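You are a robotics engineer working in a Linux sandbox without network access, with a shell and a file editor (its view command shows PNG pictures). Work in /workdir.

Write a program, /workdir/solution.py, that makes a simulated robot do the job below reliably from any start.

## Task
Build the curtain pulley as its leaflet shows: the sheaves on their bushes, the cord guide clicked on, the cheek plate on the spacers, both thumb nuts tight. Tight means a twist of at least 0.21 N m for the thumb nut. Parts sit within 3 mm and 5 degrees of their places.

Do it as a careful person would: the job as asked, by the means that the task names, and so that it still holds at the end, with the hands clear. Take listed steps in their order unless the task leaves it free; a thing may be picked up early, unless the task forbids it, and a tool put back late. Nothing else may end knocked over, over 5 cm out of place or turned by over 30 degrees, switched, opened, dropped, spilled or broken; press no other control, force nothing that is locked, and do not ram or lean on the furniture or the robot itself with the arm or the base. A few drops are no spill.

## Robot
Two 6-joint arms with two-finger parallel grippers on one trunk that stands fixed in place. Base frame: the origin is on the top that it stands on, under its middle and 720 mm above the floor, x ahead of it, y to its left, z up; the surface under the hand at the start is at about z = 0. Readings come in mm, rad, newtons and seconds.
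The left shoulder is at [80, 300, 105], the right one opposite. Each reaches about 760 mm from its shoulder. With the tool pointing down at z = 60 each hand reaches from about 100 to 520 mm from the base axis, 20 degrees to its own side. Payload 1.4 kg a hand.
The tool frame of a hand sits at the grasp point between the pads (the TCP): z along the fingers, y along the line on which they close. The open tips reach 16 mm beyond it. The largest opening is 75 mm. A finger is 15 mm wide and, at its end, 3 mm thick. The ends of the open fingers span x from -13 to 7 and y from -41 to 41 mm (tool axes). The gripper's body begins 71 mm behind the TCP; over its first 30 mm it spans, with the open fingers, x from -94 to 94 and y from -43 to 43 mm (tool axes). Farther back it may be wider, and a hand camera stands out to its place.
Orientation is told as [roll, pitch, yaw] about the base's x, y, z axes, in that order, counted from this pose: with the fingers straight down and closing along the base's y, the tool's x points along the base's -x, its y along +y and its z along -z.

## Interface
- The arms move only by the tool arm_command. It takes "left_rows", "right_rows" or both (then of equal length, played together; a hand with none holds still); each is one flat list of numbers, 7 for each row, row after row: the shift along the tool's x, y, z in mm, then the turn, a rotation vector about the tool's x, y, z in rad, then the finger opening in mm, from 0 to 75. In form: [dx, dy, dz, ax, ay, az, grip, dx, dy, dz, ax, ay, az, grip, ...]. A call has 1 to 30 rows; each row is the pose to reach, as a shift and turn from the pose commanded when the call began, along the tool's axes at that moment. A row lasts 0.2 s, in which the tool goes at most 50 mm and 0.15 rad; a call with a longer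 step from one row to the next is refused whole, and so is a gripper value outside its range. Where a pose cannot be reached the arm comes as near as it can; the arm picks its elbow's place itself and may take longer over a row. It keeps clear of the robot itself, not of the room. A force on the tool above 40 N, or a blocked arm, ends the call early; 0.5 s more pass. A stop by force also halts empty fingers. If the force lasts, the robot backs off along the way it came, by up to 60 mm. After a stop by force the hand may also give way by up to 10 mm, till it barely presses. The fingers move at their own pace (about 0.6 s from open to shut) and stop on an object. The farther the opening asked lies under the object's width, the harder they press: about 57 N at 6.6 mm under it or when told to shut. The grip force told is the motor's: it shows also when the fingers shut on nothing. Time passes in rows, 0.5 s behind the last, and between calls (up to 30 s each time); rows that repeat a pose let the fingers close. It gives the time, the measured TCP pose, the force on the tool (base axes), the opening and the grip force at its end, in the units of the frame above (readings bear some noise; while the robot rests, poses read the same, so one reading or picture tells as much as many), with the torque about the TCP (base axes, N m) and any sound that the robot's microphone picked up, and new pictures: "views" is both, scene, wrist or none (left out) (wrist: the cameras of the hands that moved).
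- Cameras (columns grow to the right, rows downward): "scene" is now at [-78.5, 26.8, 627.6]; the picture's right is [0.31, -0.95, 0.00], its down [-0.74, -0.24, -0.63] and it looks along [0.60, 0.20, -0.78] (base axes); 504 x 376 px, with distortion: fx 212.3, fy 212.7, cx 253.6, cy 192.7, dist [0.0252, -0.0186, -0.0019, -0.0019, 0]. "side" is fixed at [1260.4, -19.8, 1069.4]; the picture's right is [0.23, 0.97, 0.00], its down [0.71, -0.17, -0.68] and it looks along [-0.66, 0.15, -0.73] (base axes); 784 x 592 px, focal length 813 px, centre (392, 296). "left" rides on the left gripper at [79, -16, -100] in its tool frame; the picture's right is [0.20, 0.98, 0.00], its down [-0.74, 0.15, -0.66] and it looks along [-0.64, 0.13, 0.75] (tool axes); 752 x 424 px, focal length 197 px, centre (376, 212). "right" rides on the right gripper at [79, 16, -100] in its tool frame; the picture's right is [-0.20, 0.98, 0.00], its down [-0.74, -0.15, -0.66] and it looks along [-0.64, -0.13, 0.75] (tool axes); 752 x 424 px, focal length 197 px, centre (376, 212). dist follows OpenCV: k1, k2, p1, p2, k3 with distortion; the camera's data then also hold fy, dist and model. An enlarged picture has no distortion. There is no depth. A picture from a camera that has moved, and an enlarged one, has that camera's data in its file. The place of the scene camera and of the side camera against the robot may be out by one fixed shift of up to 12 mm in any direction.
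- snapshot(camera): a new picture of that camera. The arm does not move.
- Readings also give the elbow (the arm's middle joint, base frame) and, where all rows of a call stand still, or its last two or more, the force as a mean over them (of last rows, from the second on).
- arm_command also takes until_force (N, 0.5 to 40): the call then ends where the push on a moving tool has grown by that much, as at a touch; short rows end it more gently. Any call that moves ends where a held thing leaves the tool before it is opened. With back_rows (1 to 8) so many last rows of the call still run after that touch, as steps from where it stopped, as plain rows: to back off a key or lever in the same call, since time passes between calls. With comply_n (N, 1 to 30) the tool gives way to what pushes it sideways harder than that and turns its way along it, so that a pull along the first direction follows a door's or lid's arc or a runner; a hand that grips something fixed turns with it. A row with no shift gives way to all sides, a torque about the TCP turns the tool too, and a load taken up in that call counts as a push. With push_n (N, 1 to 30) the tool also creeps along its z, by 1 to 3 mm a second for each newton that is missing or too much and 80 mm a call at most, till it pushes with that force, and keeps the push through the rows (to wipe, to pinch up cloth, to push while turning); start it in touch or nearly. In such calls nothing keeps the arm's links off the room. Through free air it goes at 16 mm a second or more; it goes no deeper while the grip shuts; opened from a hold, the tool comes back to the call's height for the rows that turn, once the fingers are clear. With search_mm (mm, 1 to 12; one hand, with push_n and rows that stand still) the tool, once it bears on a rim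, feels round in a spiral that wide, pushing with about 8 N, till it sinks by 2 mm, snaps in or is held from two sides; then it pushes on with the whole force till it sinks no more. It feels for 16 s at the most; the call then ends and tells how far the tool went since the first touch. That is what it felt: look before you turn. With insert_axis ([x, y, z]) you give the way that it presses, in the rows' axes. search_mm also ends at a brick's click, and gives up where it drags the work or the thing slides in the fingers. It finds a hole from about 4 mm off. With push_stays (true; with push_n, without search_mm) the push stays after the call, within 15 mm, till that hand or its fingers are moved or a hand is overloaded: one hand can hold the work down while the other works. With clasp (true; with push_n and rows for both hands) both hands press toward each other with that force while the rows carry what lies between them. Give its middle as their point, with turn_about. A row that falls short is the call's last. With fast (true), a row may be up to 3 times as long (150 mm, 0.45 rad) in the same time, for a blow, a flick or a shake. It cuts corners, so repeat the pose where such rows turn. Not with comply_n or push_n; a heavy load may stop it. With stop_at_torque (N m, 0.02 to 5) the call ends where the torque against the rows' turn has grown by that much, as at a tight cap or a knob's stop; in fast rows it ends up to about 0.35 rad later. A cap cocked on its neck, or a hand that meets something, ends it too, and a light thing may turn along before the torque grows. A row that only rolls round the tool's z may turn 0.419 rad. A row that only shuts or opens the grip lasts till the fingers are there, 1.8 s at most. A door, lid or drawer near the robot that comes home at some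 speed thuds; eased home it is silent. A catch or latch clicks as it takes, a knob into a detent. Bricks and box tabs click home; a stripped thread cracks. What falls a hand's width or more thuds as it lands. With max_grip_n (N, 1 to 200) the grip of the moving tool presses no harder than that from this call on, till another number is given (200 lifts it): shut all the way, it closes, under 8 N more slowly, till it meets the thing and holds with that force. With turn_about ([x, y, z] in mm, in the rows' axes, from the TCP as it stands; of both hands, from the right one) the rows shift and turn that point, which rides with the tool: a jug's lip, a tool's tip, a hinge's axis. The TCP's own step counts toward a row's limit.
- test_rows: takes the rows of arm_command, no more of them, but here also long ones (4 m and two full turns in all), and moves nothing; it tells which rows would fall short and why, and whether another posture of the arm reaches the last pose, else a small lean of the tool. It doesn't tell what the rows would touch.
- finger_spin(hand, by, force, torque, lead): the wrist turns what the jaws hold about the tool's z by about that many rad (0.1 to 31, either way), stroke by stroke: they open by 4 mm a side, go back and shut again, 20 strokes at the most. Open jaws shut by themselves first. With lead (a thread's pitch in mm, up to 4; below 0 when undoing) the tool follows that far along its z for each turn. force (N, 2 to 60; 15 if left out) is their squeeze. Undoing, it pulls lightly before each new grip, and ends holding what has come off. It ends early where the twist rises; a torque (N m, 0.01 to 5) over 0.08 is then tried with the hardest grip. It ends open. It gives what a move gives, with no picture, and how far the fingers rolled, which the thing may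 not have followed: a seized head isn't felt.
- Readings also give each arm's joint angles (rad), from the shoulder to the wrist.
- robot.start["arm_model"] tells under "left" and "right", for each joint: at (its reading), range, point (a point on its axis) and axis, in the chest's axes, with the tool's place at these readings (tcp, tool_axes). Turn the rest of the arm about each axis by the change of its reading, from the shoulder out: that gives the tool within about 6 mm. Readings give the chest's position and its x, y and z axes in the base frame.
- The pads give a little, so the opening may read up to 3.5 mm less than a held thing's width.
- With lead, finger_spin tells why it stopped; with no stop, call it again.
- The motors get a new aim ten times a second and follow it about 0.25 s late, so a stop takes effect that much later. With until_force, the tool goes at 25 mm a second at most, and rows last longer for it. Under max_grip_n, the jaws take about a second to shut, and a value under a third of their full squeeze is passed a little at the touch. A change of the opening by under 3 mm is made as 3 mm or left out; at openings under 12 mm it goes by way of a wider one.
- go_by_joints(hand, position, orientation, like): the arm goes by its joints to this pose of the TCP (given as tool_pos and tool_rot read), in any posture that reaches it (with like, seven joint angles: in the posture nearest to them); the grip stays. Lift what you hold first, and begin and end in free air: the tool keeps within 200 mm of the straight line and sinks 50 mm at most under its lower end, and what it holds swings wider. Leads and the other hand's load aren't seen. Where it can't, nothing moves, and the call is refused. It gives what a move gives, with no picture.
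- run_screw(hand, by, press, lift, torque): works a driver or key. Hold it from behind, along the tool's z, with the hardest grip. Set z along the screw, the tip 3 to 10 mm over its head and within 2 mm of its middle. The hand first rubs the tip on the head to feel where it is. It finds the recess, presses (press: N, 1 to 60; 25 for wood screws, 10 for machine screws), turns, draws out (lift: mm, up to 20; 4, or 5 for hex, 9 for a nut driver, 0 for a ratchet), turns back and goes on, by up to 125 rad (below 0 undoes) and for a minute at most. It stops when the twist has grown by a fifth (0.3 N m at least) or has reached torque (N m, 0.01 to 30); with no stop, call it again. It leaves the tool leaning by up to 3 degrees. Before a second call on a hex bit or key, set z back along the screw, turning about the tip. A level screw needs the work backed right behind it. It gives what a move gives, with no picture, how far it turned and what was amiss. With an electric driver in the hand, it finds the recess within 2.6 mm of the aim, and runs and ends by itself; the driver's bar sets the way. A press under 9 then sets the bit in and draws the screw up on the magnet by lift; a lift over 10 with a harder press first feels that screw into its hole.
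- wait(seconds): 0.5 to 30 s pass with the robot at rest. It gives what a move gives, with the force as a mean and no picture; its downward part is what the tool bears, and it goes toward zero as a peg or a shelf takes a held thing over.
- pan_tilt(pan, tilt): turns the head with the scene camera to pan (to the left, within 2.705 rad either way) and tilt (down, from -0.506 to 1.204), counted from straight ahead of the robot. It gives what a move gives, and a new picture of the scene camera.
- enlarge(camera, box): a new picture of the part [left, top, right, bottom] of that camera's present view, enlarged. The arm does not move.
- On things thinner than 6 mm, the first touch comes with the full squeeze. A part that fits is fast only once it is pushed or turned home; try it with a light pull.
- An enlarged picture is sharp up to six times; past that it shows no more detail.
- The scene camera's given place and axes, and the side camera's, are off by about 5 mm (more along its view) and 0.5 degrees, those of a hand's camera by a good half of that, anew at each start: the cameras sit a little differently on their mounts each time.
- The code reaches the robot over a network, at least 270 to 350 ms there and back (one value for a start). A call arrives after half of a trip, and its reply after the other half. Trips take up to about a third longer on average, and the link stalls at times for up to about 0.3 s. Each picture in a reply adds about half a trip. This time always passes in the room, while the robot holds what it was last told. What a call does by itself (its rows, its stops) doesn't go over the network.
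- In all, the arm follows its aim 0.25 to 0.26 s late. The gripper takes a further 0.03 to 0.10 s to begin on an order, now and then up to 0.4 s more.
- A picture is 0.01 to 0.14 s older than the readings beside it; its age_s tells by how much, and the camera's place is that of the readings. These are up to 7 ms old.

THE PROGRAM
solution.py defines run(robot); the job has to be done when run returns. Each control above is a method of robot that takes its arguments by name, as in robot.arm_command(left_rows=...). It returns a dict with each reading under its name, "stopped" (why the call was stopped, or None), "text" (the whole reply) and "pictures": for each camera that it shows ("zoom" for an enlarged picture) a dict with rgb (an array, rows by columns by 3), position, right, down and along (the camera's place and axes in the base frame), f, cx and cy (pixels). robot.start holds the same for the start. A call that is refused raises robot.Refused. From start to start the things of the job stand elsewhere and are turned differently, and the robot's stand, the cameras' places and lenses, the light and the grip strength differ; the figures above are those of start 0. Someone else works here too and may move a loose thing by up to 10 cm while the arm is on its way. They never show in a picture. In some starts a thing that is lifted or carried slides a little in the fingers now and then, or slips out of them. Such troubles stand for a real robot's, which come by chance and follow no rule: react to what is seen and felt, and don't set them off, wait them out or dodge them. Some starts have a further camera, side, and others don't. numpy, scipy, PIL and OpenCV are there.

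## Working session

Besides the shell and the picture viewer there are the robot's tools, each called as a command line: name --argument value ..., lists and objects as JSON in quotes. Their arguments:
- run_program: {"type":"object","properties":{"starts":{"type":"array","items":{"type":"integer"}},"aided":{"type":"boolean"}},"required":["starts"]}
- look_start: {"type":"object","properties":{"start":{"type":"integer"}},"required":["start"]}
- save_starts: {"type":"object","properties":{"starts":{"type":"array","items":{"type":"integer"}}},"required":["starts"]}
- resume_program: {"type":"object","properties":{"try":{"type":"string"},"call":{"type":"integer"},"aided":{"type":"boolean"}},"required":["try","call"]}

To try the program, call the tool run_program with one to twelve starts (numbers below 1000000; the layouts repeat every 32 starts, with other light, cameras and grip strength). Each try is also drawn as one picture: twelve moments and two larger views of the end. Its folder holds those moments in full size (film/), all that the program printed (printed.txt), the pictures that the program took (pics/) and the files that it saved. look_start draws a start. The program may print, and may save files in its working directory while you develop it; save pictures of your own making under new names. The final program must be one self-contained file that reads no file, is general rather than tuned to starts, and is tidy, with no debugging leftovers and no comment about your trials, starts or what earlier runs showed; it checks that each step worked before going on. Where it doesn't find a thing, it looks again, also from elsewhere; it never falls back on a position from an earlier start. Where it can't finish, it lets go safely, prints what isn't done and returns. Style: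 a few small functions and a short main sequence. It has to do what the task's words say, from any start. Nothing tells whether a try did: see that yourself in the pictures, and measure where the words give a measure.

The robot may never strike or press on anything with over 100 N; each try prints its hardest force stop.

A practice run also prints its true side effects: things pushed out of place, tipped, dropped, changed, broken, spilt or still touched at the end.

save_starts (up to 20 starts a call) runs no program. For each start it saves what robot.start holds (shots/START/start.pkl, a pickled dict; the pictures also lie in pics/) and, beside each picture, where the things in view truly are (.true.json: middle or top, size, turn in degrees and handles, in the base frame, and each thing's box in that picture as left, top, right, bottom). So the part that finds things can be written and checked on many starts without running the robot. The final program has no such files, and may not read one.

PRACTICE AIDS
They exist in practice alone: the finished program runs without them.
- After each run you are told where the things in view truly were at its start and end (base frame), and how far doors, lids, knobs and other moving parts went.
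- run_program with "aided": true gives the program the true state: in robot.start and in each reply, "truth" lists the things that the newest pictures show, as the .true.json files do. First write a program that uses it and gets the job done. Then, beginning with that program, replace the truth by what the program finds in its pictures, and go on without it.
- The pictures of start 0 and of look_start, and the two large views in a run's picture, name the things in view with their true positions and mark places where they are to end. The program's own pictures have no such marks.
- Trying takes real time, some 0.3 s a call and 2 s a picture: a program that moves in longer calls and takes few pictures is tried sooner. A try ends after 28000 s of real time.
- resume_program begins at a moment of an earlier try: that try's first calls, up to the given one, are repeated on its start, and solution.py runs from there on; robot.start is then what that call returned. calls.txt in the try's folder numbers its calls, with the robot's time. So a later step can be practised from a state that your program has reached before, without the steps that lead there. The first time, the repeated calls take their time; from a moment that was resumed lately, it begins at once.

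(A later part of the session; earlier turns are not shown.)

```bash
cd /workdir; cat src/a_base.py src/b_kin.py src/f_arm.py
```

```text
import collections
import contextlib
import copy
import functools
import itertools

import cv2
import numpy as np
from scipy.optimize import least_squares
from scipy.spatial import ConvexHull
from scipy.spatial.transform import Rotation

EX, EY, EZ = np.eye(3)
DOWN = np.diag([-1.0, 1.0, -1.0])
RANDOM = np.random.default_rng(0)


def turn(vector):
    return cv2.Rodrigues(np.asarray(vector, float))[0]


def turn_of(matrix):
    return Rotation.from_matrix(matrix[:3, :3]).as_rotvec()


def pose(place=(0, 0, 0), axes=np.eye(3)):
    T = np.eye(4)
    T[:3, :3], T[:3, 3] = axes, place
    return T


def inv(T):
    return pose(-T[:3, :3].T @ T[:3, 3], T[:3, :3].T)


def apply(T, points):
    return np.asarray(points, float) @ T[:3, :3].T + T[:3, 3]


def shifted(T, shift):
    return pose(T[:3, 3] + shift, T[:3, :3])


def norm(v):
    return np.linalg.norm(v, axis=-1)


def unit(v):
    return v / np.maximum(norm(v), 1e-9)[..., None]


def blend(A, B, s):
    return pose(A[:3, 3] + s * (B[:3, 3] - A[:3, 3]), A[:3, :3] @ turn(s * turn_of(inv(A) @ B)))


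def yawed(angle, place=(0, 0, 0)):
    return pose(place, turn(EZ * angle))


def heading(T):
    return np.arctan2(T[1, 0], T[0, 0])


def levelled(T, z=0):
    return yawed(heading(T), (*T[:2, 3], z))


SHOULDER, UPPER, FORE, FORE_BEND, WRIST, HAND, CRANK = (20.0, 105.0), 264.0, 252.2, 0.240, 73.9, 166.4, 44.2
LIMITS = np.array([[-2.5, 2.5], [-1.53, 2.05], [0.3, 3.05], [-1.53, 1.53], [-1.53, 1.53], [-2.05, 2.05]])
AXES, STIFFNESS = (EZ, EY, EY, EY, EX, EZ), np.array([80, 80, 80, 20, 20, 20]) * 1000.0


def links(side, q):
    """Poses of the six links and, last, of the tool, for joint angles in this program's own convention."""
    steps = [((60, 300 * side, 0), EZ * q[0]), ((SHOULDER[0], 0, SHOULDER[1]), EY * q[1]),
             ((0, 0, UPPER), EY * (q[2] - FORE_BEND)), ((0, 0, FORE), EY * (q[3] + FORE_BEND)),
             ((0, 0, WRIST), EX * q[4]), ((0, 0, 0), EZ * q[5]), ((CRANK, 0, HAND), (0, 0, 0))]
    chain = [np.eye(4)]
    for place, vector in steps:
        chain.append(chain[-1] @ pose(place, turn(vector)))
    return chain[1:]


def joints(side, T):
    """Joint angles that put the tool at T; beyond the arm's length, those of the stretched arm."""
    w = apply(T, (-CRANK, 0, -HAND)) - (60, 300 * side, 0)
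    yaw = np.arctan2(w[1], w[0])
    R = turn(-EZ * yaw) @ T[:3, :3]
    pitch, lean = np.arctan2(R[0, 2], R[2, 2]) % (2 * np.pi), -np.arcsin(np.clip(R[1, 2], -1, 1))
    roll = np.arctan2(R[1, 0], R[1, 1])
    x, z = np.hypot(w[0], w[1]) - SHOULDER[0] - WRIST * np.sin(pitch), w[2] - SHOULDER[1] - WRIST * np.cos(pitch)
    cosine = (x * x + z * z - UPPER ** 2 - FORE ** 2) / (2 * UPPER * FORE)
    bend = np.arccos(np.clip(cosine, -1, 1))
    shoulder = np.arctan2(x, z) - np.arctan2(FORE * np.sin(bend), UPPER + FORE * np.cos(bend))
    return np.array([yaw, shoulder, bend + FORE_BEND, pitch - shoulder - bend - FORE_BEND, lean, roll])


def give(side, q, force):
    """How far the soft joints have to be told beyond q for the tool to push with a force."""
    *chain, tool = links(side, q)
    return np.array([L[:3, :3] @ axis @ np.cross(tool[:3, 3] - L[:3, 3], force) for L, axis in zip(chain, AXES)]) / STIFFNESS


OPEN = 75.0
DOUBT = 20.0  # mm of extra room that an arm keeps until its errors are known
FINGER = np.array([(-62, -61, 28), (-12.9, -26.5, 7.8), (15.2, -7.7, 3.1)])  # z, back edge's x and thickness
FOOT = Shape(rods=[(0, 0, 45, 0, 120)])
ARM_BALLS = ([(1, 0, 0, z, 48) for z in np.linspace(40, UPPER, 6)]
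             + [(2, -58 * s, 0, FORE - 238 * s, 46) for s in np.linspace(0, 1, 7)]
             + [(3, 0, 0, 70, 40), (3, -45, 0, 70, 40), (5, 0, 0, 35, 37), (5, 0, 0, 62, 37)]
             + [(6, x, y, -84, 20) for x in (-78, -55, -32, -10) for y in (-28, 0, 28)]
             + [(6, -89, y, -72, 6) for y in (-39, 0, 39)])


@functools.lru_cache(None)
def hand_shape(gap):
    """The gripper at an opening, in the tool's frame."""
    lines, hulls = [], [corners((-94, -45, -130), (6, 45, -62))]
    for flip in ((1, 1, 1), (1, -1, 1)):
        slices = [corners((back, 0, z), (5.6, thickness, z)) for z, back, thickness in FINGER]
        edges = [(5.2, 3.2, 14.4), (5.7, 7.75, -12.9), (5.9, 22.9, -49)], [(5.2, 0.2, 15.3), (-7.7, 0, 14), (-46, 0, -41)]
        lines += [(edge + EY * gap / 2) * flip for edge in edges]
        hulls += [(a + b + EY * gap / 2) * flip for a, b in zip(slices, slices[1:])]
    return Shape(lines=lines, hulls=hulls, step=0.5)


@functools.lru_cache(None)
def body_balls(side, gap):
    """Balls that fill an arm, each as its link, its place on that link and its radius."""
    balls = ARM_BALLS + [(6, 79 - 16 * k, (3 * k - 16) * side, -100 - 5 * k, 10 if k else 15) for k in range(5)]
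    for z in (13.7, 10, 5, -1, -8, -16, -26, -38, -52):
        back, r = np.interp(z, FINGER[:, 0], FINGER[:, 1]), np.interp(z, FINGER[:, 0], FINGER[:, 2]) / 2
        balls += [(6, x, s * (gap / 2 + r), z, r) for s in (-1, 1) for x in np.linspace(back + r, 5.6 - r, 4)]
    return np.array(balls)


@functools.lru_cache(None)
def link_shape(side, link):
    """A rough hull round one link of an arm."""
    balls = body_balls(side, OPEN) * (1, 1, 1, 1, 0.7)
    return Shape(hulls=[[p for _, *middle, r in balls[balls[:, 0] == link] for p in corners(middle - r, middle + r)]])


class Arm:
    """An arm with its hand camera. Poses are true ones: errors holds how they differ from the readings."""

    def __init__(self, robot, name):
        self.robot, self.name, self.side = robot, name, 1 if name == "left" else -1
        self.reply, self.lens = robot.start, View(robot.start["pictures"][name])
        self.told_mount = self.mount = inv(self.reading()) @ self.lens.told
        self.errors, self.doubt, self.troubles = np.zeros(18), DOUBT, []
        self.aim, self.gap, self.load, self.heard = self.reading(), OPEN, None, ""

    def value(self, name):
        return np.array(self.reply[f"{self.name}_{name}"])

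    def reading(self):
        return pose(self.value("tool_pos"), Rotation.from_euler("xyz", self.value("tool_rot")).as_matrix() @ DOWN)

    def angles(self):
        return joints(self.side, self.reading())

    def offsets(self, errors):
        """The errors as joint offsets, a move of the arm's foot and a move of the tool."""
        foot = pose((60, 300 * self.side, 0))
        return (errors[:6], foot @ pose(errors[6:9], turn(errors[9:12])) @ inv(foot),
                pose(errors[12:15], turn(errors[15:])))

    def chain(self, q, errors=None):
        bias, foot, tip = self.offsets(self.errors if errors is None else errors)
        chain = foot @ np.array(links(self.side, q + bias))
        chain[-1] = chain[-1] @ tip
        return chain

    def tool(self):
        return self.chain(self.angles())[-1]

    def solve(self, T):
        bias, foot, tip = self.offsets(self.errors)
        return joints(self.side, inv(foot) @ T @ inv(tip)) - bias

    def follow(self, path, pace=1.0, touching=False, **options):
        """Go through a list of joint angles, by straight lines of the tool. Returns why the arm stopped, if it did.

        The way is counted from where the tool is, or with touching, from where it was last told to be, so that the
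        soft arm pushes by as much as the goal lies beyond what it touches.
        """
        poses = [self.aim if touching else self.reading()]
        for q in path:
            A, B = poses[-1], links(self.side, q)[-1]
            count = int(max(norm(B[:3, 3] - A[:3, 3]) / 45, norm(turn_of(inv(A) @ B)) / 0.135) / pace) + 1
            poses += [blend(A, B, (k + 1) / count) for k in range(count)]
        for first in range(1, len(poses), 30):
            steps = [inv(poses[first - 1]) @ T for T in poses[first:first + 30]]
            rows = [float(x) for D in steps for x in (*D[:3, 3], *turn_of(D), self.gap)]
            self.reply = self.robot.arm_command(**{f"{self.name}_rows": rows}, **options)
            self.heard += self.reply["text"]
            if self.reply["stopped"]:
                self.aim = self.reading()
                return self.reply["stopped"]
        self.aim = poses[-1]
        return None

    def push(self, *poses, force=0, pace=0.1, **options):
        """Go through poses in touch with something, and bear down with a force besides: one for all, or one for each."""
        path = zip(map(self.solve, poses), np.broadcast_to(force, len(poses)))
        return self.follow([q + give(self.side, q, -EZ * newtons) for q, newtons in path], pace, True, **options)

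    def move(self, T, within=None, **options):
        """Move straight to a pose; with within, go on correcting until the tool is that near, or far out, nearly so."""
        coarse = max(1, (norm(T[:2, 3] - (60, 300 * self.side)) - 480) / 60)
        for _ in range(4):
            stopped = self.follow([self.solve(T)], **options)
            if stopped or within is None or norm(self.tool()[:3, 3] - T[:3, 3]) < within * coarse:
                break
        return stopped

    def grip(self, gap):
        self.gap = float(min(gap, OPEN))
        self.follow([joints(self.side, self.aim)] * 2, touching=True)
        return self.value("finger_gap")

    def hand(self):
        """The gripper's shape and pose as it hides things."""
        return hand_shape(round(float(self.value("finger_gap")), 1)), self.tool()

    def body(self):
        """The shapes and poses of the whole arm as it hides things."""
        chain = self.chain(self.angles())
        return [(FOOT, chain[0])] + [(link_shape(self.side, link), chain[link]) for link in (1, 2, 3, 5, 6)]

    def look(self, place, radius):
        """An enlarged view from the hand's camera of a ball around a place."""
        self.lens.camera = self.tool() @ self.mount
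        reach = radius * self.lens.f / norm(place - self.lens.camera[:3, 3])
        half = self.lens.size / 2 * np.clip(reach * 2 / self.lens.size[1], 1 / 6, 1)
        middle = np.clip(self.lens.project(place), half, self.lens.size - half)
        box = [int(a) for a in (*(middle - half), *(middle + half))]
        return View(self.robot.enlarge(camera=self.name, box=box)["pictures"]["zoom"], self.lens.camera)
```

```bash
cd /workdir; cat src/g_plan.py src/h_work.py
```

```text
TILTS = (0, 10, -10, 20, -20, 28, -28, 35, -35, 42, -42, 48, -48, 53, 56)
LEANS = (0, 14, -14, 26, -26)
HOVER = 35.0
# The arm's own foot, the other arm and the mast, as posts: x, y toward the arm's side, height, and the distance to keep.
POSTS = ((60, 300, 105, 56), (60, -300, 350, 50), (0, 0, 250, 45))
# hold: the part's pose in the hand; start and end: the tool's poses.
Carry = collections.namedtuple("Carry", "cost thing arm hold start end")
NO_CARRY = Carry(np.inf, None, None, None, None, None)


def cheapest(options):
    return min(options, key=lambda option: option[0])


def backed(T, height):
    """The tool's pose drawn up by a height, and back as well where it is tilted."""
    return shifted(T, height * (EZ - T[:3, 2] * (1, 1, 0)))


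def alike(kind):
    """The turns about its z that make no difference to holding or fitting a part."""
    return [yawed(a) for a in np.arange(0, 2 * np.pi - 0.01, np.pi if is_bar(kind) else np.pi / 12)]


def in_range(q, margin=0.03):
    return np.all((q > LIMITS[:, 0] + margin) & (q < LIMITS[:, 1] - margin))


def clearance(arm, q, obstacles, gap, load=None):
    """How far the arm at q, and the load (a kind of part and its pose in the hand), stay from the top and the obstacles."""
    balls, chain = body_balls(arm.side, round(gap)), arm.chain(q)
    frames = chain[balls[:, 0].astype(int)]
    points, radii = np.einsum("nij,nj->ni", frames[:, :3, :3], balls[:, 1:4]) + frames[:, :3, 3], balls[:, 4]
    apart = np.array([norm(points - np.clip(points, (x, y * arm.side, 0), (x, y * arm.side, top))) - radii - keep
                      for x, y, top, keep in POSTS])
    apart = min(apart[0, balls[:, 0] > 2].min(), apart[1:].min())
    room = min(40, (points[:, 2] - radii + 10 * (radii < 4)).min(), max(apart / 4, apart - 30))
    if load:
        carried = apply(chain[-1] @ load[1], load[0].shape.points[::len(load[0].shape.points) // 40])
        points, radii = np.vstack([points, carried]), np.r_[radii, np.zeros(len(carried))]
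        room = min(room, carried[:, 2].min())
    for shape, T in obstacles:
        local = apply(inv(T), points)
        if (norm(local) - radii).min() < shape.radius + room + arm.doubt:
            room = min(room, (shape.distance(local) - radii).min() - arm.doubt)
    return room


def route(arm, goal, obstacles):
    """Joint angles that lead round the obstacles to a goal, with more room the farther the hand is from both ends.

    The longer the search takes, the less room it asks for.
    """
    start, widening = arm.angles(), 50
    ends = [(q, clearance(arm, q, obstacles, arm.gap, arm.load) - 1) for q in (start, goal)]

    def between(a, b, step):
        return np.linspace(a, b, int(np.abs(b - a).max() / step) + 2)[1:]

    def free(a, b):
        return all(in_range(q, -0.03) and clearance(arm, q, obstacles, arm.gap, arm.load)
                   >= min(25, *(room + widening * np.abs(q - end).max() for end, room in ends))
                   for q in RANDOM.permutation(between(a, b, 0.035)))

    def raised(q, by):
        return q - np.array([0, 0.4, 0.7, -0.3, 0, 0]) * by

    trees = [[[q]] + [[q, raised(q, by)] for by in (0.15, 0.3, 0.6) if free(q, raised(q, by))] for q in (start, goal)]
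    pairs = sorted(itertools.product(*trees), key=lambda pair: len(pair[0]) + len(pair[1]))
    for attempt in range(1500):
        for out, back in pairs:
            if free(out[-1], back[-1]):
                path = out + back[::-1]
                return [q for a, b in zip(path, path[1:]) for q in between(a, b, 0.09)]
        aim = np.clip(start + (goal - start) * RANDOM.random() + RANDOM.normal(0, 0.5, 6), *LIMITS.T)
        grown, other = trees[attempt % 2], trees[1 - attempt % 2]
        near = min(grown, key=lambda branch: norm(branch[-1] - aim))
        new, pairs = near + [near[-1] + (aim - near[-1]) * min(1, RANDOM.uniform(0.2, 0.7) / norm(aim - near[-1]))], []
        widening *= 0.998
        if free(near[-1], new[-1]):
            grown.append(new)
            pairs = [(new, min(other, key=lambda branch: norm(branch[-1] - new[-1])))[::-1 if attempt % 2 else 1]]
    arm.troubles.append(goal)
    raise Failure("no free way for the arm")


def tool_axes(tilt, lean=0):
    """The tool closing along y, tilted about that line with its fingers toward x, and leaning out of it (degrees)."""
    return turn(-EY * np.radians(tilt)) @ turn(EX * np.radians(lean)) @ DOWN


def holds(thing, rough):
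    """The ways to hold a thing, cheapest first: a cost and its pose in the hand. Rough ones are askew or off centre."""
    kind, rest = thing.kind, thing.rest
    upright, spare = thing.upright, max(kind.size[0] / 2 - 30, 0)
    tips = max(rest.tips, 0.5 - thing.stance[2, 3])
    leans = LEANS if rough and upright else (0,)
    offsets = np.linspace(-spare, spare, 5) if rough and spare else (0,)
    options = []
    for tilt, lean, offset, half_turn in itertools.product(TILTS, leans, offsets, (0,) if upright else (0, np.pi)):
        axes = turn(EZ * half_turn) @ tool_axes(tilt, lean)
        lowest = (np.array([(5.2, 0, 15.4), (-7.7, 0, 14.2)]) @ axes[2]).min() - abs(axes[2, 1]) * rest.width / 2
        stretch = max(abs(tilt) - 42, 0) * 0.4
        place = apply(rest.T, (offset, 0, kind.size[2] / 2)) - axes @ (-2, 0, 7 + stretch)
        place[2] = tips + stretch - lowest
        if abs(axes[2, 1]) < 0.45:
            options.append(((tilt / 14) ** 2 + abs(lean) / 4 + abs(offset) / 12, inv(pose(place, axes)) @ rest.T))
    return sorted(options, key=lambda option: option[0])


def best_pose(arm, poses, obstacles, gap, above, load=None):
    """The cheapest of the tool poses that the arm can come down to from above(pose): its cost and the pose."""
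    options = []
    for T in poses:
        q = arm.solve(T)
        if in_range(q) and in_range(high := arm.solve(above(T))):
            slack = min(np.min([q, high] - LIMITS[:, 0]), np.min(LIMITS[:, 1] - [q, high]))
            unlucky = sum(np.exp(-norm((q - other) / (0.3, 0.3, 0.3, 0.5, 0.5, 1.2)) ** 2) for other in arm.troubles)
            options.append((20 * max(0.2 - slack, 0) + abs(q[5]) * 0.5 + 8 * unlucky, T, q, high))
    best = (np.inf, None)
    for cost, T, q, high in sorted(options, key=lambda option: option[0]):
        if cost < best[0]:
            room = min(clearance(arm, q, obstacles, gap), clearance(arm, high, obstacles, gap, load))
            if room > 0.5:
                best = cheapest([best, (cost + max(30 / (room + 1) - 30 / 11, 0), T)])
    return best


def plan_carry(bench, thing, goals, above, rough=False, limit=np.inf):
    """The cheapest way under a limit to carry a thing to one of some poses."""
    obstacles, width, best = bench.obstacles(thing), thing.rest.width, NO_CARRY._replace(cost=limit)
    alikes = [thing.stance @ S @ thing.rest.T for S in (alike(thing.kind) if thing.upright else [np.eye(4)])]
    for (cost, hold), arm in itertools.product(holds(thing, rough), bench.arms):
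        if cost < best.cost:
            fetch, start = best_pose(arm, alikes @ inv(hold), obstacles, min(width + 18, OPEN), lambda T: backed(T, HOVER))
            if cost + fetch < best.cost:
                bring, end = best_pose(arm, goals @ inv(hold), obstacles, width + 8, above, (thing.kind, hold))
                best = cheapest([best, Carry(cost + fetch + bring, thing, arm, hold, start, end)])
    return best if best.arm else NO_CARRY


def plan_seating(bench, thing, seat):
    """The cheapest way to carry a thing straight to its seat."""
    goals = [bench.frame @ pose(seat.place) @ S for S in alike(seat.kind)]
    return plan_carry(bench, thing, goals, lambda T: shifted(T, EZ * (max(seat.entry + 14, 64) - seat.place[2])), limit=40)


def foot_near(place):
    return np.array([60, np.copysign(300, place[1]), 0])


def free_spots(bench, thing, toward):
    """Places on the top with room for a thing and a hand, in easy reach of the arms nearest to it and to a goal."""
    grid = np.array([(x, y, 0) for x in range(140, 560, 20) for y in range(-460, 461, 20)], float)
    room = np.min([shape.distance(apply(inv(T), grid + EZ * z)) for z in (3, 7, 19)
                   for shape, T in bench.obstacles(thing)], 0) - thing.kind.size[0] / 2
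    cost = np.maximum(70 - room, 0) / 10 + 100 * (room < 18) + norm(grid - thing.T[:3, 3]) / 400
    for place in (thing.T[:3, 3], toward):
        cost += np.maximum(np.abs(norm(grid - foot_near(place)) - 330) - 60, 0) / 15
    spots = []
    for place in grid[np.argsort(cost)]:
        if len(spots) < 8 and all(norm(place - spot) > 65 for spot in spots):
            spots.append(place)
    return spots


def landings(kind, rest, spot, rolled):
    """The poses in which a part may be let go at a spot, to end in a rest. A part that is rolled over may be left leaning.

    A round part is laid on its side only with its top toward an arm, from where it can be stood up.
    """
    leans = [(EX * 0.52 if is_bar(kind) else EY * 0.35) * k for k in ((0, 1, -1) if rolled else (0,))]
    turns = (0,) if rest is kind.rests[0] else (0, np.pi)
    leaning = [pose(axes=turn(lean)) @ rest.T @ yawed(a) for lean in leans for a in turns]
    grounded = [shifted(T, -EZ * apply(T, kind.shape.points)[:, 2].min()) for T in leaning]
    poses = [yawed(a, spot) @ T for T in grounded for a in np.arange(0, 2 * np.pi, np.pi / 12)]
    return [T for T in poses if is_bar(kind) or abs(rest.T[2, 2]) > 0.99 or T[:3, 2] @ unit(foot_near(spot) - spot) > -0.1]


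def plan_staging(bench, thing, seat):
    """The cheapest way to set a thing down where it lies better for its seat: both carries' cost, the first, and its rest."""
    kind, best = thing.kind, (np.inf, NO_CARRY, None)
    for rest in kind.rests[int(thing.rest.T[2, 2] < -0.5):2]:
        for spot in free_spots(bench, thing, apply(bench.frame, seat.place)):
            goals = landings(kind, rest, spot, rest is not thing.rest)
            first = plan_carry(bench, thing, goals, lambda T: backed(T, HOVER), True, min(best[0], 65))
            if first.arm:
                moved = Thing(kind, rest, first.end @ first.hold)
                then = copy.copy(bench)
                then.loose = [moved if other is thing else other for other in bench.loose]
                best = cheapest([best, (first.cost + min(plan_seating(then, moved, seat).cost, 50), first, rest)])
        if best[1].arm or thing.upright:
            break
    return best


def plan_fetch(bench, things, seat):
    """The next carry toward a seat for one of some things, and the rest that it leaves it in; None if it goes all the way."""
    carry = cheapest(plan_seating(bench, thing, seat) for thing in things)
    if carry.cost > 9:
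        cost, first, rest = cheapest(plan_staging(bench, thing, seat) for thing in things)
        if cost + 5 < 1.5 * carry.cost:
            return first, rest
    return carry, None


def swung(bench, end):
    """The bench as it will be once one end of the leaflet is pushed back."""
    then, pivot = copy.copy(bench), pose((-120 * end, 96, 0))
    leaflet = bench.fixtures[LEAFLET] @ pivot @ yawed(0.18 * end) @ inv(pivot)
    then.fixtures = {**bench.fixtures, LEAFLET: leaflet, BEHIND: leaflet}
    return then


def plan_nudge(bench, end):
    """The arm and the poses from and to which its shut fingers push one end of the leaflet back, low on its face."""
    leaflet, options = bench.fixtures[LEAFLET], []
    tips, stroke = apply(leaflet, (150 * end, 0, 25)), leaflet[:3, 1] * 63
    poses = [pose(tips, turn(EZ * a) @ tool_axes(tilt)) @ pose((0, 0, -15)) for tilt in TILTS for a in np.arange(0, 6.2, 0.2)]
    others = [(shape, T) for shape, T in bench.obstacles() if shape is not LEAFLET]
    for arm in bench.arms:
        clear = [T for T in poses if clearance(arm, arm.solve(T), bench.obstacles(), 0) > 7]
        options.append((*best_pose(arm, clear, others, 0, lambda T: shifted(T, stroke)), arm))
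    _, start, arm = cheapest(options)
    if start is None:
        raise Failure("no hand can push the leaflet back")
    return arm, start, shifted(start, stroke)


PARKED = np.array([1.9, 0.15, 0.8, 1.45, 0, 0])
TOP = np.array([(x, y, 10) for x in range(-20, 861, 20) for y in range(-640, 641, 20) if np.hypot(x - 60, abs(y) - 300) < 780])


class Bench:
    """The arms and all that is known of the things round them."""

    def __init__(self, robot):
        self.robot, self.arms = robot, [Arm(robot, name) for name in ("right", "left")]
        self.frame, self.fixtures, self.made_way = None, {MAST: np.eye(4)}, False
        self.loose, self.seated, self.misses = [], [], []

    def parts(self, *without):
        return ([(thing.kind.shape, thing.T) for thing in self.loose if thing not in without]
                + [(seat.kind.shape, self.frame @ pose(seat.place)) for seat in self.seated])

    def obstacles(self, *without):
        return list(self.fixtures.items()) + [(FRAME, self.frame)] * (self.frame is not None) + self.parts(*without)

    def missing(self):
        """The kind of each part that is still needed and not known to lie anywhere."""
        kinds = [seat.kind for seat in STEPS if seat not in self.seated]
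        for thing in self.loose:
            if thing.kind in kinds:
                kinds.remove(thing.kind)
        return kinds

    def go(self, arm, q, *without):
        stopped = arm.follow(route(arm, q, self.obstacles(*without)))
        if stopped:
            raise Failure(f"the {arm.name} arm was stopped: {stopped}")

    def park(self, *arms):
        for arm in arms:
            goal = PARKED * (arm.side, 1, 1, 1, 1, 1)
            if np.abs(arm.angles() - goal).max() > 0.15:
                self.go(arm, goal)

    def travel(self, arm, T, *without):
        self.park(*[other for other in self.arms if other is not arm])
        self.go(arm, arm.solve(T), *without)


def scene_view(bench, pan, places, times):
    lens = View(bench.robot.pan_tilt(pan=pan, tilt=1.0)["pictures"]["scene"])
    return panorama(bench.robot, "scene", lens, places, times)


def rise(bench):
    """Find the leaflet, and lift both hands away from it and over its height."""
    for pan in (0, -0.4, 0.4):
        leaflet = find_leaflet(scene_view(bench, pan, TOP[:1], 1), [link for arm in bench.arms for link in arm.body()])
        if leaflet is not None:
            break
    else:
        raise Failure("the leaflet is not to be seen")
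    bench.fixtures[LEAFLET] = leaflet
    for arm in bench.arms:
        path = [arm.angles()]
        while len(path) < 15 and clearance(arm, path[-1], bench.obstacles(), OPEN) < 35:
            steps = [path[-1] + 0.03 * np.r_[unit(np.array(way)), 0, 0, 0] for way in itertools.product((-1, 0, 1), repeat=3)]
            path.append(max(steps, key=lambda q: clearance(arm, q, bench.obstacles(), OPEN)))
        arm.follow(path)
        bench.go(arm, np.r_[path[-1][0], PARKED[1:]])
    bench.fixtures[BEHIND] = leaflet


def take_in(bench, view, others, farthest=np.inf):
    """Add the missing parts that a view shows to the loose ones, the clearest first."""
    masks, others = colour_masks(view), others + [(shape, T) for shape, T in bench.obstacles() if shape is not REST]
    found = [fit for kind in {kind.name: kind for kind in bench.missing()}.values()
             for fit in find_parts(view, masks, kind, bench.frame, others)
             if norm(fit[0].middle - view.camera[:3, 3]) < farthest]
    for thing, _ in sorted(found, key=lambda fit: -fit[1]):
        apart = all(shape.distance(apply(inv(T), [thing.middle]))[0] > 4 for shape, T in bench.parts())
        if apart and thing.kind in bench.missing() and sum(norm(thing.middle - miss) < 8 for miss in bench.misses) < 2:
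            bench.loose.append(thing)
            if thing.stance[2, 3] == BATTENS:
                bench.fixtures[REST] = levelled(thing.stance)


def place_leaflet(bench, view, others):
    """Find the leaflet anew in a wide view, and measure its pose in a close one."""
    T = find_leaflet(scene_view(bench, 0, TOP[:1], 1), others)
    T, _ = refine([view], LEAFLET, bench.fixtures[LEAFLET] if T is None else T, UPRIGHT, others, 20)
    bench.fixtures[LEAFLET] = bench.fixtures[BEHIND] = levelled(T)


def survey(bench):
    """Find the frame and the loose parts with the scene camera. Returns which places of the top it showed."""
    built = functools.reduce(lambda shape, seat: shape.joined(seat.kind.shape, seat.place), bench.seated, FRAME)
    for pan in (0, 0.4, -0.4):
        view = scene_view(bench, pan, TOP, 5)
        frame = find_frame(view, built, bench.frame)
        if frame is not None:
            break
    else:
        raise Failure("the frame is not to be seen")
    view.camera = shifted(view.camera, -EZ * frame[2, 3])
    if bench.frame is not None and norm(frame[:2, 3] - bench.frame[:2, 3]) > 10:
        for arm in bench.arms:
            arm.errors, arm.doubt = np.zeros(18), DOUBT
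    bench.frame, bodies = levelled(frame), [link for arm in bench.arms for link in arm.body()]
    place_leaflet(bench, view, bodies)
    known, bench.loose = bench.loose, []
    hiding = bodies + [(shape, T) for shape, T in bench.obstacles() if shape is not REST]
    take_in(bench, view, bodies)
    for thing in known:
        if thing.kind in bench.missing() and not shows(view, np.array([thing.middle]), hiding)[0]:
            bench.loose.append(thing)
    return shows(view, TOP, hiding)


def lookouts(bench, arm, count):
    """Poses of a hand, high over the top and in free air, each with its joint angles and its camera's view."""
    found, obstacles = [], bench.obstacles()
    for _ in range(count):
        q = RANDOM.uniform((-1.3, -0.4, 0.9, 0.3, -0.5, -2), (1.3, 1.3, 2.2, 1.45, 0.5, 2))
        T, lens = arm.chain(q)[-1], copy.copy(arm.lens)
        lens.camera = T @ arm.mount
        if 120 < T[2, 3] < 300 and T[2, 2] < -0.6 and clearance(arm, q, obstacles, OPEN) > 35:
            found.append((q, T, lens))
    return found


def explore(bench, shown):
    """Look for missing parts with the hands' cameras, first near a missed one and out of the scene camera's sight."""
    wanted = np.where(shown, 0.1, 1.0) * np.exp(-(norm(TOP - bench.frame[:3, 3]) / 480) ** 6)
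    for place in bench.misses[-1:]:
        wanted *= 1 + 20 * (norm(TOP - place) < 130)
    for shape, T in bench.obstacles():
        wanted *= shape.distance(apply(inv(T), TOP)) > 5
    options = []
    for arm in bench.arms:
        for _, T, lens in lookouts(bench, arm, 600):
            near = shows(lens, TOP, [(hand_shape(OPEN), T)] + bench.obstacles()) & (norm(TOP - lens.camera[:3, 3]) < 430)
            options.append((arm, T, near))
    for _ in range(10):
        if not bench.missing():
            break
        arm, T, near = max(options, key=lambda option: wanted @ option[2])
        arm.grip(OPEN)
        bench.travel(arm, T)
        arm.lens.camera = arm.tool() @ arm.mount
        take_in(bench, panorama(bench.robot, arm.name, arm.lens, TOP[near], 2.5), [arm.hand()], 500)
        wanted[near] *= 0.05


def frame_viewpoints(bench, arm, count):
    """Tool poses, far apart and in a short round, from which the hand's camera sees most of the frame."""
    options = [(q, T) for q, T, lens in lookouts(bench, arm, 12000)
               if np.all(np.abs(lens.project(bench.frame[:3, 3]) - lens.centre + (0, 45)) < (70, 45))
               and norm(lens.camera[:3, 3] - bench.frame[:3, 3]) < 380]
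    if len(options) < count:
        raise Failure(f"the {arm.name} hand finds no place to look at the frame from")
    chosen = [min(options, key=lambda option: norm(option[1][:3, 3] - bench.frame[:3, 3]))]
    while len(chosen) < count:
        chosen.append(max(options, key=lambda option: min(norm((option[0] - q) * (2, 1, 1, 1, 1, 0.5)) for q, _ in chosen)))
    return [T for _, T in chosen[:1] + sorted(chosen[1:], key=lambda option: option[0][5])]


def fit_errors(arm, sightings):
    """The arm's errors that best explain where the tool truly was at some joint angles."""
    spread = np.repeat([0.04, 0.04, 12, 0.015, 0.7, 0.004], 3)

    def misfit(x):
        gaps = [inv(T) @ arm.chain(q, x * spread)[-1] for q, T in sightings]
        return np.concatenate([np.r_[D[:3, 3] / 0.5, turn_of(D) / 0.002] for D in gaps] + [x])

    return least_squares(misfit, arm.errors / spread, loss="soft_l1", f_scale=2).x * spread


def tune(bench, arm):
    """Learn where the camera sits from a look at the fingers, and the arm's errors from looks at the frame."""
    arm.grip(OPEN)
    looks, mounts, sightings = [], [], []
    for T in frame_viewpoints(bench, arm, 6):
        bench.travel(arm, T)
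        shape, tool = arm.hand()
        if len(mounts) < 2:
            view = arm.look(apply(tool, (0, 0, -5)), 58)
            seen, score = best_fit(view, shape, [tool], 12, [5, 5, 5, 0.003, 0.003, 0.003], level=False)
            mounts.append((score, inv(seen) @ view.camera))
            arm.mount = max(mounts, key=lambda mount: mount[0])[1]
        looks.append((arm.angles(), arm.look(bench.frame[:3, 3], 135)))
        sightings = []
        for q, view in looks:
            tool = arm.chain(q)[-1]
            view.camera = tool @ arm.mount
            others = [(shape, tool)] + bench.parts()
            F, score = refine([view], FRAME, bench.frame, LOOSE, others, 6)
            if score < 0.8:
                guesses = [bench.frame @ pose(axes=turn(v)) for v in RANDOM.normal(0, 0.04, (40, 3))]
                F, score = best_fit(view, FRAME, guesses, 70, LOOSE, others, level=False, reach=8, keep=6)
            if score > 0.75:
                sightings.append((q, bench.frame @ inv(F) @ tool))
        arm.errors = fit_errors(arm, sightings)
    if sum(norm(arm.chain(q)[-1][:3, 3] - T[:3, 3]) < 3 for q, T in sightings) < 4:
        arm.errors = np.zeros(18)
        raise Failure(f"the {arm.name} hand's camera did not make out the frame")
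    arm.doubt = 0
```

```bash
cd /workdir; cat src/i_hands.py src/w_main.py
```

```text
def look_at(arm, kind, T, margin):
    return arm.look(middle_of(kind, T), kind.size[0] * 0.4 + margin + 6)


def close_on(arm, kind, rest, T):
    """Grip a part that is seen at T."""
    if not -6 < arm.grip(0) - rest.width < 12:
        raise Failure(f"the {kind.name} is not in the hand")
    held = inv(arm.tool()) @ T
    arm.load = (kind, shifted(held, -EY * middle_of(kind, held)[1]))


def see_thing(bench, arm, thing, guess):
    """Measure the pose of a loose thing from close by. None if it is not as expected, but is seen round about."""
    kind, middle = thing.kind, middle_of(thing.kind, guess)
    spread = [4, 4, 4, 0.008, 0.008, 0.1 if kind.period or not thing.upright else 0.001]
    angles = (0,) if thing.upright or is_bar(kind) else (0, 0.2, -0.2, 0.4, -0.4)
    guesses = [G for a in angles for G in spun(kind, yawed(a, middle) @ shifted(guess, -middle))]
    view, others = look_at(arm, kind, guess, 14), [arm.hand()] + bench.obstacles(thing)
    T, _ = best_fit(view, kind.shape, guesses, 14, spread, others, level=False)
    T, score = polish(view, kind.shape, [T], spread, others)
    if score > 0.62:
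        return T
    bench.loose.remove(thing)
    bench.misses.append(thing.middle)
    take_in(bench, arm.look(middle, 120), [arm.hand()], 300)
    if kind in bench.missing():
        raise Failure(f"the {kind.name} is not where it was")
    return None


def pick(bench, carry):
    """Look at a thing from close by, grip it and lift it. False if it lies too differently for that carry."""
    thing, arm, kind, guess = carry.thing, carry.arm, carry.thing.kind, carry.start @ carry.hold
    arm.grip(thing.rest.width + 18)
    bench.travel(arm, backed(carry.start, HOVER))
    T = see_thing(bench, arm, thing, guess)
    if T is None:
        return False
    target = T @ yawed(0 if is_bar(kind) else heading(inv(T) @ guess)) @ inv(carry.hold)
    if norm(turn_of(inv(carry.start) @ target)) > 0.2:
        bench.loose[bench.loose.index(thing)] = Thing(kind, thing.rest, T, thing.stance[2, 3])
        return False
    for height, within in ((22, 1.5), (8, None), (0, 1.0)):
        arm.move(backed(target, height), within)
    close_on(arm, kind, thing.rest, T)
    bench.loose.remove(thing)
    arm.move(backed(target, HOVER), 8)
    return True


def see_load(bench, arm):
    """Measure how the part sits in the hand. Returns the view."""
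    (kind, hold), (fingers, tool) = arm.load, arm.hand()
    view, others = look_at(arm, kind, tool @ hold, 12), [(fingers, tool)] + bench.obstacles()
    spread = [3, 0.7, 3, 0.01, 0.05, 0.01] if kind is not NUT else [3, 0.7, 3, 0.03, 0.05, 0.05]
    T, _ = refine([view], kind.shape, tool @ hold, spread, others, 2.5, tool[:3, :3])
    T, score = polish(view, kind.shape, [tool @ hold, T], spread, others, tool[:3, :3])
    if score < 0.72:
        guesses = [G for a in np.arange(-0.6, 0.61, 0.1) for G in spun(kind, tool @ pose(axes=turn(EY * a)) @ hold)]
        slid, _ = best_fit(view, kind.shape, guesses, 12, spread, others, False, keep=5, axes=tool[:3, :3])
        slid, other = polish(view, kind.shape, [slid], spread, others, tool[:3, :3])
        T, score = (slid, other) if other > score + 0.05 else (T, score)
    if score < 0.55 or arm.value("finger_gap") < 10:
        raise Failure(f"the {kind.name} is not seen in the hand")
    arm.load = (kind, inv(tool) @ T)
    return view


def see_seat(bench, arm, seat, views, others):
    """Measure the pose of a seat from where the hand is."""
    views, others = [arm.look(apply(bench.frame, seat.place), 90)] + views, [arm.hand()] + bench.parts() + others
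    spread = [4, 4, 4, 0.02, 0.02, 0.02]
    frame, score = refine(views, FRAME, bench.frame, spread, others, 3)
    if score < 0.7:
        guesses = [bench.frame @ yawed(a) for a in np.linspace(-0.2, 0.2, 15)]
        frame, _ = best_fit(views[0], FRAME, guesses, 25, LOOSE, others, False, 4, 5)
        frame, score = refine(views, FRAME, frame, spread, others, 2)
    if score < 0.6:
        raise Failure("the frame is not where it was")
    if norm(frame[:2, 3] - bench.frame[:2, 3]) > 6 or abs(heading(inv(bench.frame) @ frame)) > 0.04:
        bench.frame = levelled(frame)
    return frame @ pose(seat.place)


def sight(bench, arm, seat):
    """The pose that the held part is to have in its seat, and how far above that it is."""
    view = see_load(bench, arm)
    held = arm.tool() @ arm.load[1]
    place = see_seat(bench, arm, seat, [view], [(seat.kind.shape, held)])
    local = inv(place) @ held
    angle = np.round(heading(local) / np.pi) * np.pi if is_bar(seat.kind) else heading(local)
    return place @ yawed(angle), local[2, 3]


def swayed(arm, goal, height, side=0.0, tilt=0.0, lane=0.0):
    """The tool's pose that holds the part over its goal: shifted and tilted toward one finger, and shifted across that."""
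    toward = unit(arm.tool()[:3, 1] * (1, 1, 0))
    across = np.cross(EZ, toward)
    return pose(apply(goal, EZ * height) + toward * side + across * lane, turn(across * tilt) @ goal[:3, :3]) @ inv(arm.load[1])


def line_up(bench, arm, seat, rim):
    """Bring the held part just over its pins. Returns the pose that it is to have in its seat."""
    goal, height = sight(bench, arm, seat)
    for above in (10, 3, 3)[bool(height < rim + 12):]:
        arm.move(swayed(arm, goal, rim + above), 1.0)
        goal, height = sight(bench, arm, seat)
        if above == 3 and norm((inv(goal) @ arm.tool() @ arm.load[1])[:2, 3]) < 1:
            break
    return goal


def enter(bench, arm, seat):
    """Start the held part on its pins: straight, or else tilted and slid to and fro over them till its bore catches."""
    rim = seat.entry - seat.place[2]
    sweep = [(3, 1), (0, 1), (-3, 1), (-6, 1), (-4, 0), (-3, -1), (0, -1), (3, -1), (6, -1), (4, 0)]
    for lanes in ((0, 2, -2), (1, -1, 3, -3), (0, -2, 2)):
        goal = line_up(bench, arm, seat, rim)
        for lane in (None,) * (seat.kind.shape is not SHEAVE) + lanes:
            if lane is None:
                arm.push(*[swayed(arm, goal, rim + z) for z in (2, -2, -5)], force=(0, 0, 2), pace=0.05)
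            else:
                path = [swayed(arm, goal, rim - 1, side, 0.13 * tilt, lane) for side, tilt in sweep]
                arm.push(swayed(arm, goal, rim + 2, 3, 0.13, lane), *path, swayed(arm, goal, rim - 3),
                         force=[0] + [3] * (len(path) + 1), pace=0.4)
            goal, height = sight(bench, arm, seat)
            if height < rim - 3:
                return goal, height
        arm.push(swayed(arm, goal, rim + 6))
    raise Failure(f"the {seat.kind.name} did not go on")


def has_clicked(bench):
    return any(sound in arm.heard for arm in bench.arms for sound in ("snap", "click"))


def is_down(bench, seat, height, slack):
    """Whether a part at a height over its seat is as far down as pushing gets it. The guide has to have clicked."""
    return height < slack + THREAD * (seat.kind is NUT) and (has_clicked(bench) or seat.kind is not GUIDE)


def turn_over(bench, arm):
    """Lift the guide off its pegs and lay it on its side, so that it is next stood on its other face."""
    arm.push(arm.tool(), pace=0.2)
    arm.move(shifted(arm.tool(), EZ * 45), pace=0.2)
    arm.load = (GUIDE, arm.load[1] @ pose(EZ * GUIDE.size[2], turn(EX * np.pi)))
    put_aside(bench, arm, GUIDE.rests[1:])


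def work_down(bench, arm, seat, goal, height):
    """Slide the held part down its pins; where it sticks, rock it under a growing push. Returns whether it stays on.

    The guide looks the same either way up but clicks only one way: if the hardest push brings no click, it is taken off.
    """
    depth, hold, forces = THREAD * (seat.kind is NUT), arm.load[1], [0, 2, 5, 8, 11, 14, 17, 21, 25, 29, 33]
    rocking = [(0, 0)] + [(0, 1), (-1, 1), (-1, 0), (0, -1), (1, -1), (1, 0)] * 2 + [(0, 0)]
    try:
        while forces:
            before, share = height, np.clip((height - depth) / 5, 0, 1)
            if forces[0]:
                arm.push(*[swayed(arm, goal, height - 3, 6 * share * side, 0.11 * share * tilt) for side, tilt in rocking],
                         force=forces[0], pace=0.5)
            if not forces[0] or (share == 1 and seat.kind.shape is not SHEAVE):
                arm.push(arm.tool(), swayed(arm, goal, depth - 3), pace=0.12, until_force=6)
            elif forces[0] > 15:
                arm.push(arm.tool(), pace=0.3)
            goal, height = sight(bench, arm, seat)
            if is_down(bench, seat, height, 1.0) or norm(turn_of(inv(hold) @ arm.load[1])[:2]) > 0.1:
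                break
            if height > before - 2 or not forces[0]:
                forces.pop(0)
    except Failure:
        let_go(arm)
        raise
    if seat.kind is GUIDE and len(forces) < 3 and height < 3 and not has_clicked(bench):
        turn_over(bench, arm)
        return False
    let_go(arm)
    return True


def let_go(arm):
    """Stop pushing, open the fingers and draw back."""
    arm.push(arm.tool(), pace=0.2)
    arm.grip(arm.value("finger_gap") + 10)
    arm.load = None
    tool = arm.tool()
    arm.push(tool @ pose((0, 0, -18)), backed(tool, HOVER), pace=0.3)


def see_seated(bench, arm, seat):
    """The pose of a seat, and that of the part on its pins or None, as seen from the open hand."""
    kind, T = seat.kind, bench.frame @ pose(seat.place)
    view = look_at(arm, kind, T, 20)
    place = see_seat(bench, arm, seat, [], [(kind.shape, T)])
    heights = np.arange(0, seat.entry - seat.place[2] + 1, 3)
    others = [arm.hand(), (FRAME, place @ inv(pose(seat.place)))] + bench.parts()
    spread = [1, 1, 3, 0.03, 0.03, 0.1 if kind is NUT else 0.005]
    fits = [best_fit(view, kind.shape, spun(kind, place @ pose(EZ * z)), 2.5, spread, others, False, 1.5, 1) for z in heights]
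    T, _ = max(fits, key=lambda fit: fit[1] - norm((inv(place) @ fit[0])[:2, 3]) / 25)
    T, score = polish(view, kind.shape, [T], spread, others)
    return place, T if score > 0.6 and norm((inv(place) @ T)[:2, 3]) < 5 else None


def come_over(bench, seat, height):
    """Bring an open hand over a part that is at a height on its pins. Returns the carry by which it would hold it."""
    rest = seat.kind.rests[0]
    carry = plan_seating(bench, Thing(seat.kind, rest, bench.frame @ pose(seat.place), seat.place[2] + height), seat)
    if carry.arm is None:
        raise Failure(f"there is no room to take the {seat.kind.name} on its pins")
    carry.arm.grip(rest.width + 14)
    bench.travel(carry.arm, backed(carry.start, HOVER + 10))
    return carry


def settle(bench, arm, seat):
    """See that a part is down on its pins; if it is not, take it again and work it down. False if it is not there."""
    place, T = see_seated(bench, arm, seat)
    for _ in range(4):
        if T is None:
            return False
        local = inv(place) @ T
        if is_down(bench, seat, local[2, 3], 1.8) and local[2, 2] > np.cos(0.07):
            return True
        carry = come_over(bench, seat, local[2, 3])
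        arm = carry.arm
        place, T = see_seated(bench, arm, seat)
        if T is not None:
            level = pose(T[:3, 3], (carry.start @ carry.hold)[:3, :3])
            T = T @ yawed(0 if is_bar(seat.kind) else heading(inv(T) @ level))
            for height, within in ((22, 1.5), (0, 1.0)):
                arm.move(backed(level @ inv(carry.hold), height), within, pace=0.4)
            close_on(arm, seat.kind, seat.kind.rests[0], T)
            if not work_down(bench, arm, seat, *sight(bench, arm, seat)):
                return False
            place, T = see_seated(bench, arm, seat)
    raise Failure(f"the {seat.kind.name} does not go down")


def set_down(bench, arm, end, rest):
    """Set the held part down on the top, where the tool at end holds it, to lie in a rest."""
    kind, hold = arm.load
    bench.travel(arm, backed(end, HOVER))
    with contextlib.suppress(Failure):
        see_load(bench, arm)
    low = shifted(end, -EZ * apply(end @ arm.load[1], kind.shape.points)[:, 2].min())
    for height in (8, 0):
        arm.move(backed(low, height), 1.5, pace=0.3)
    if arm.tool()[2, 3] > low[2, 3] + 8:
        raise Failure(f"the {kind.name} does not get down to the top")
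    let_go(arm)
    bench.loose.append(Thing(kind, rest, end @ hold))


def put_aside(bench, arm, rests=None):
    """Set the held part down wherever there is room, in the first of some rests that the hand can give it."""
    (kind, hold), near = arm.load, np.array([300, 150 * arm.side, 0])
    for rest in rests or kind.rests:
        spots = free_spots(bench, Thing(kind, rest, pose(near)), near)
        ends = [best_pose(arm, landings(kind, rest, spot, rests is not None) @ inv(hold), bench.obstacles(), rest.width + 10,
                          lambda T: backed(T, HOVER), arm.load) for spot in spots]
        _, end = cheapest((cost + k / 2, T) for k, (cost, T) in enumerate(ends))
        if end is not None:
            return set_down(bench, arm, end, rest)
    raise Failure(f"there is no room to put the {kind.name} down")


def make_way(bench, end):
    """Slide one end of the leaflet back, by less than it may be out of place, and see how things then stand."""
    arm, start, finish = plan_nudge(bench, end)
    arm.grip(0)
    bench.travel(arm, backed(start, HOVER))
    arm.move(start, 3, pace=0.5)
    arm.move(finish, pace=0.15, until_force=15)
    bench.fixtures, bench.made_way = swung(bench, end).fixtures, True
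    arm.move(backed(start, HOVER), pace=0.5)
    bench.park(arm)
    survey(bench)


def fetch(bench, seat):
    """Pick up a part for a seat and return the carry to it. First make room for the hand, or lay the part better, if need be."""
    for _ in range(8):
        things = [thing for thing in bench.loose if thing.kind is seat.kind]
        if not things:
            raise Failure(f"no {seat.kind.name} is to be found")
        carry, rest = plan_fetch(bench, things, seat)
        end = np.sign(apply(inv(bench.fixtures[LEAFLET]), things[0].middle)[0])
        if carry.cost > 22 and not bench.made_way and plan_fetch(swung(bench, end), things, seat)[0].cost < carry.cost - 4:
            make_way(bench, end)
        elif carry.arm is None:
            bench.misses += [thing.middle for thing in things]
            raise Failure(f"no hand can bring the {seat.kind.name} to its seat")
        elif pick(bench, carry):
            if rest is None:
                return carry
            set_down(bench, carry.arm, carry.end, rest)
    raise Failure(f"the {seat.kind.name} never lies well enough to be brought to its seat")


def put_on(bench, seat):
    """Fetch a part and put it on its pins. Returns the arm that did it."""
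    for _ in range(3):
        carry = fetch(bench, seat)
        bench.travel(carry.arm, shifted(carry.end, EZ * (max(seat.entry + 14, 64) - seat.place[2])))
        if work_down(bench, carry.arm, seat, *enter(bench, carry.arm, seat)):
            return carry.arm
    raise Failure(f"the {seat.kind.name} does not click on")


def plan_strokes(bench, seat):
    """The arm, the hold and the headings of the longest clockwise stroke that turns a nut on its stud."""
    place, obstacles, options = bench.frame @ pose(seat.place), bench.obstacles(), []
    angles = np.arange(2 * np.pi, -2 * np.pi, -0.13)
    for (cost, hold), arm in itertools.product(holds(Thing(NUT, NUT.rests[0], place, seat.place[2]), False)[:11], bench.arms):
        free = [best_pose(arm, [place @ yawed(a) @ inv(hold)], obstacles, 42, lambda T: backed(T, HOVER))[0] < 12 for a in angles]
        for ok, run in itertools.groupby(zip(free, angles), lambda pair: pair[0]):
            stroke = [a for _, a in run][1:-1]
            if ok and len(stroke) > 4:
                options.append((cost + 100 / min(len(stroke), 25), arm, hold, stroke[max(len(stroke) - 25, 0) // 2:][:25]))
    if not options:
        raise Failure("no hand can turn the thumb nut")
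    return cheapest(options)[1:]


def twist(arm, path, stride):
    """Turn the held nut along a path, by strides while it runs freely. Returns how far along it got, and the torque."""
    done, torque = 0, 0.0
    while done < len(path) - 1 and torque < TIGHT:
        ahead = path[done + 1:done + 1 + (stride if torque < 0.16 else 1)]
        arm.push(*ahead, force=3, pace=1)
        done, torque = done + len(ahead), arm.value("ft_torque")[2]
    return done, torque


def tighten(bench, seat):
    """Screw a nut down, stroke by stroke, until it is tight."""
    arm, hold, angles = plan_strokes(bench, seat)
    advance = (angles[0] - angles[-1]) / (2 * np.pi) * PITCH
    arm.grip(42)
    bench.travel(arm, backed(bench.frame @ yawed(angles[0], seat.place + EZ * THREAD) @ inv(hold), HOVER))
    for _ in range(int(THREAD / advance) + 8):
        place, T = see_seated(bench, arm, seat)
        if T is None:
            raise Failure("the thumb nut is not seen on its stud")
        height = (inv(place) @ T)[2, 3]
        path = [place @ yawed(a, EZ * max(height - 1, 0)) @ inv(hold) for a in angles]
        arm.move(path[0], 1.5, pace=0.5)
        arm.grip(0)
        done, torque = twist(arm, path, len(path) if height - advance > 1.7 else 2)
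        arm.push(arm.tool(), pace=0.5)
        arm.grip(42)
        if torque >= TIGHT and height - advance < 2.5:
            return arm.move(backed(arm.tool(), HOVER), pace=0.5)
        arm.push(*[shifted(T, EZ * 2) for T in path[done::-1]], pace=1)
    raise Failure("the thumb nut does not come tight")


def withdraw(bench):
    """Lift the hands out from among the things, the empty ones open, and park the arms."""
    for arm in bench.arms:
        if arm.load and arm.grip(0) < 10:
            arm.load = None
        if arm.tool()[2, 3] < 95:
            if not arm.load:
                arm.grip(max(arm.gap, arm.value("finger_gap") + 10))
            arm.move(backed(arm.tool(), HOVER), pace=0.4)
    bench.park(*bench.arms)


def take_stock(bench):
    """Find out afresh where everything is, and be ready with both hands empty."""
    if LEAFLET not in bench.fixtures:
        rise(bench)
    withdraw(bench)
    shown = survey(bench)
    for arm in bench.arms:
        if arm.load:
            put_aside(bench, arm)
    for arm in bench.arms:
        if arm.doubt:
            tune(bench, arm)
    return shown


def do_step(bench, seat):
    """Seat one part. After any trouble, take stock and go on from how things then are."""
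    for arm in bench.arms:
        arm.heard = ""
    for attempt in range(7):
        try:
            there = False
            if attempt or bench.frame is None:
                shown = take_stock(bench)
                there = attempt and seat.kind in bench.missing() and settle(bench, come_over(bench, seat, 10).arm, seat)
                if not there:
                    explore(bench, shown)
            if not (there or settle(bench, put_on(bench, seat), seat)):
                raise Failure(f"the {seat.kind.name} is not seen on its pins")
            if seat.kind is NUT:
                tighten(bench, seat)
            return bench.seated.append(seat)
        except Failure as trouble:
            print(f"Trouble: {trouble}.")
            for arm in bench.arms:
                arm.troubles.append(arm.angles())
    raise Failure(f"the {seat.kind.name} could not be fitted")


def run(robot):
    bench = Bench(robot)
    try:
        for seat in STEPS:
            do_step(bench, seat)
        print("The pulley is built.")
    except (Failure, robot.Refused) as trouble:
        print(f"Stopped: {trouble}. Not done: {', '.join(seat.kind.name for seat in STEPS if seat not in bench.seated)}.")
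    with contextlib.suppress(Failure, robot.Refused):
        for arm in bench.arms:
            if arm.load and arm.grip(0) > 10:
                put_aside(bench, arm)
        if bench.frame is not None:
            withdraw(bench)
```

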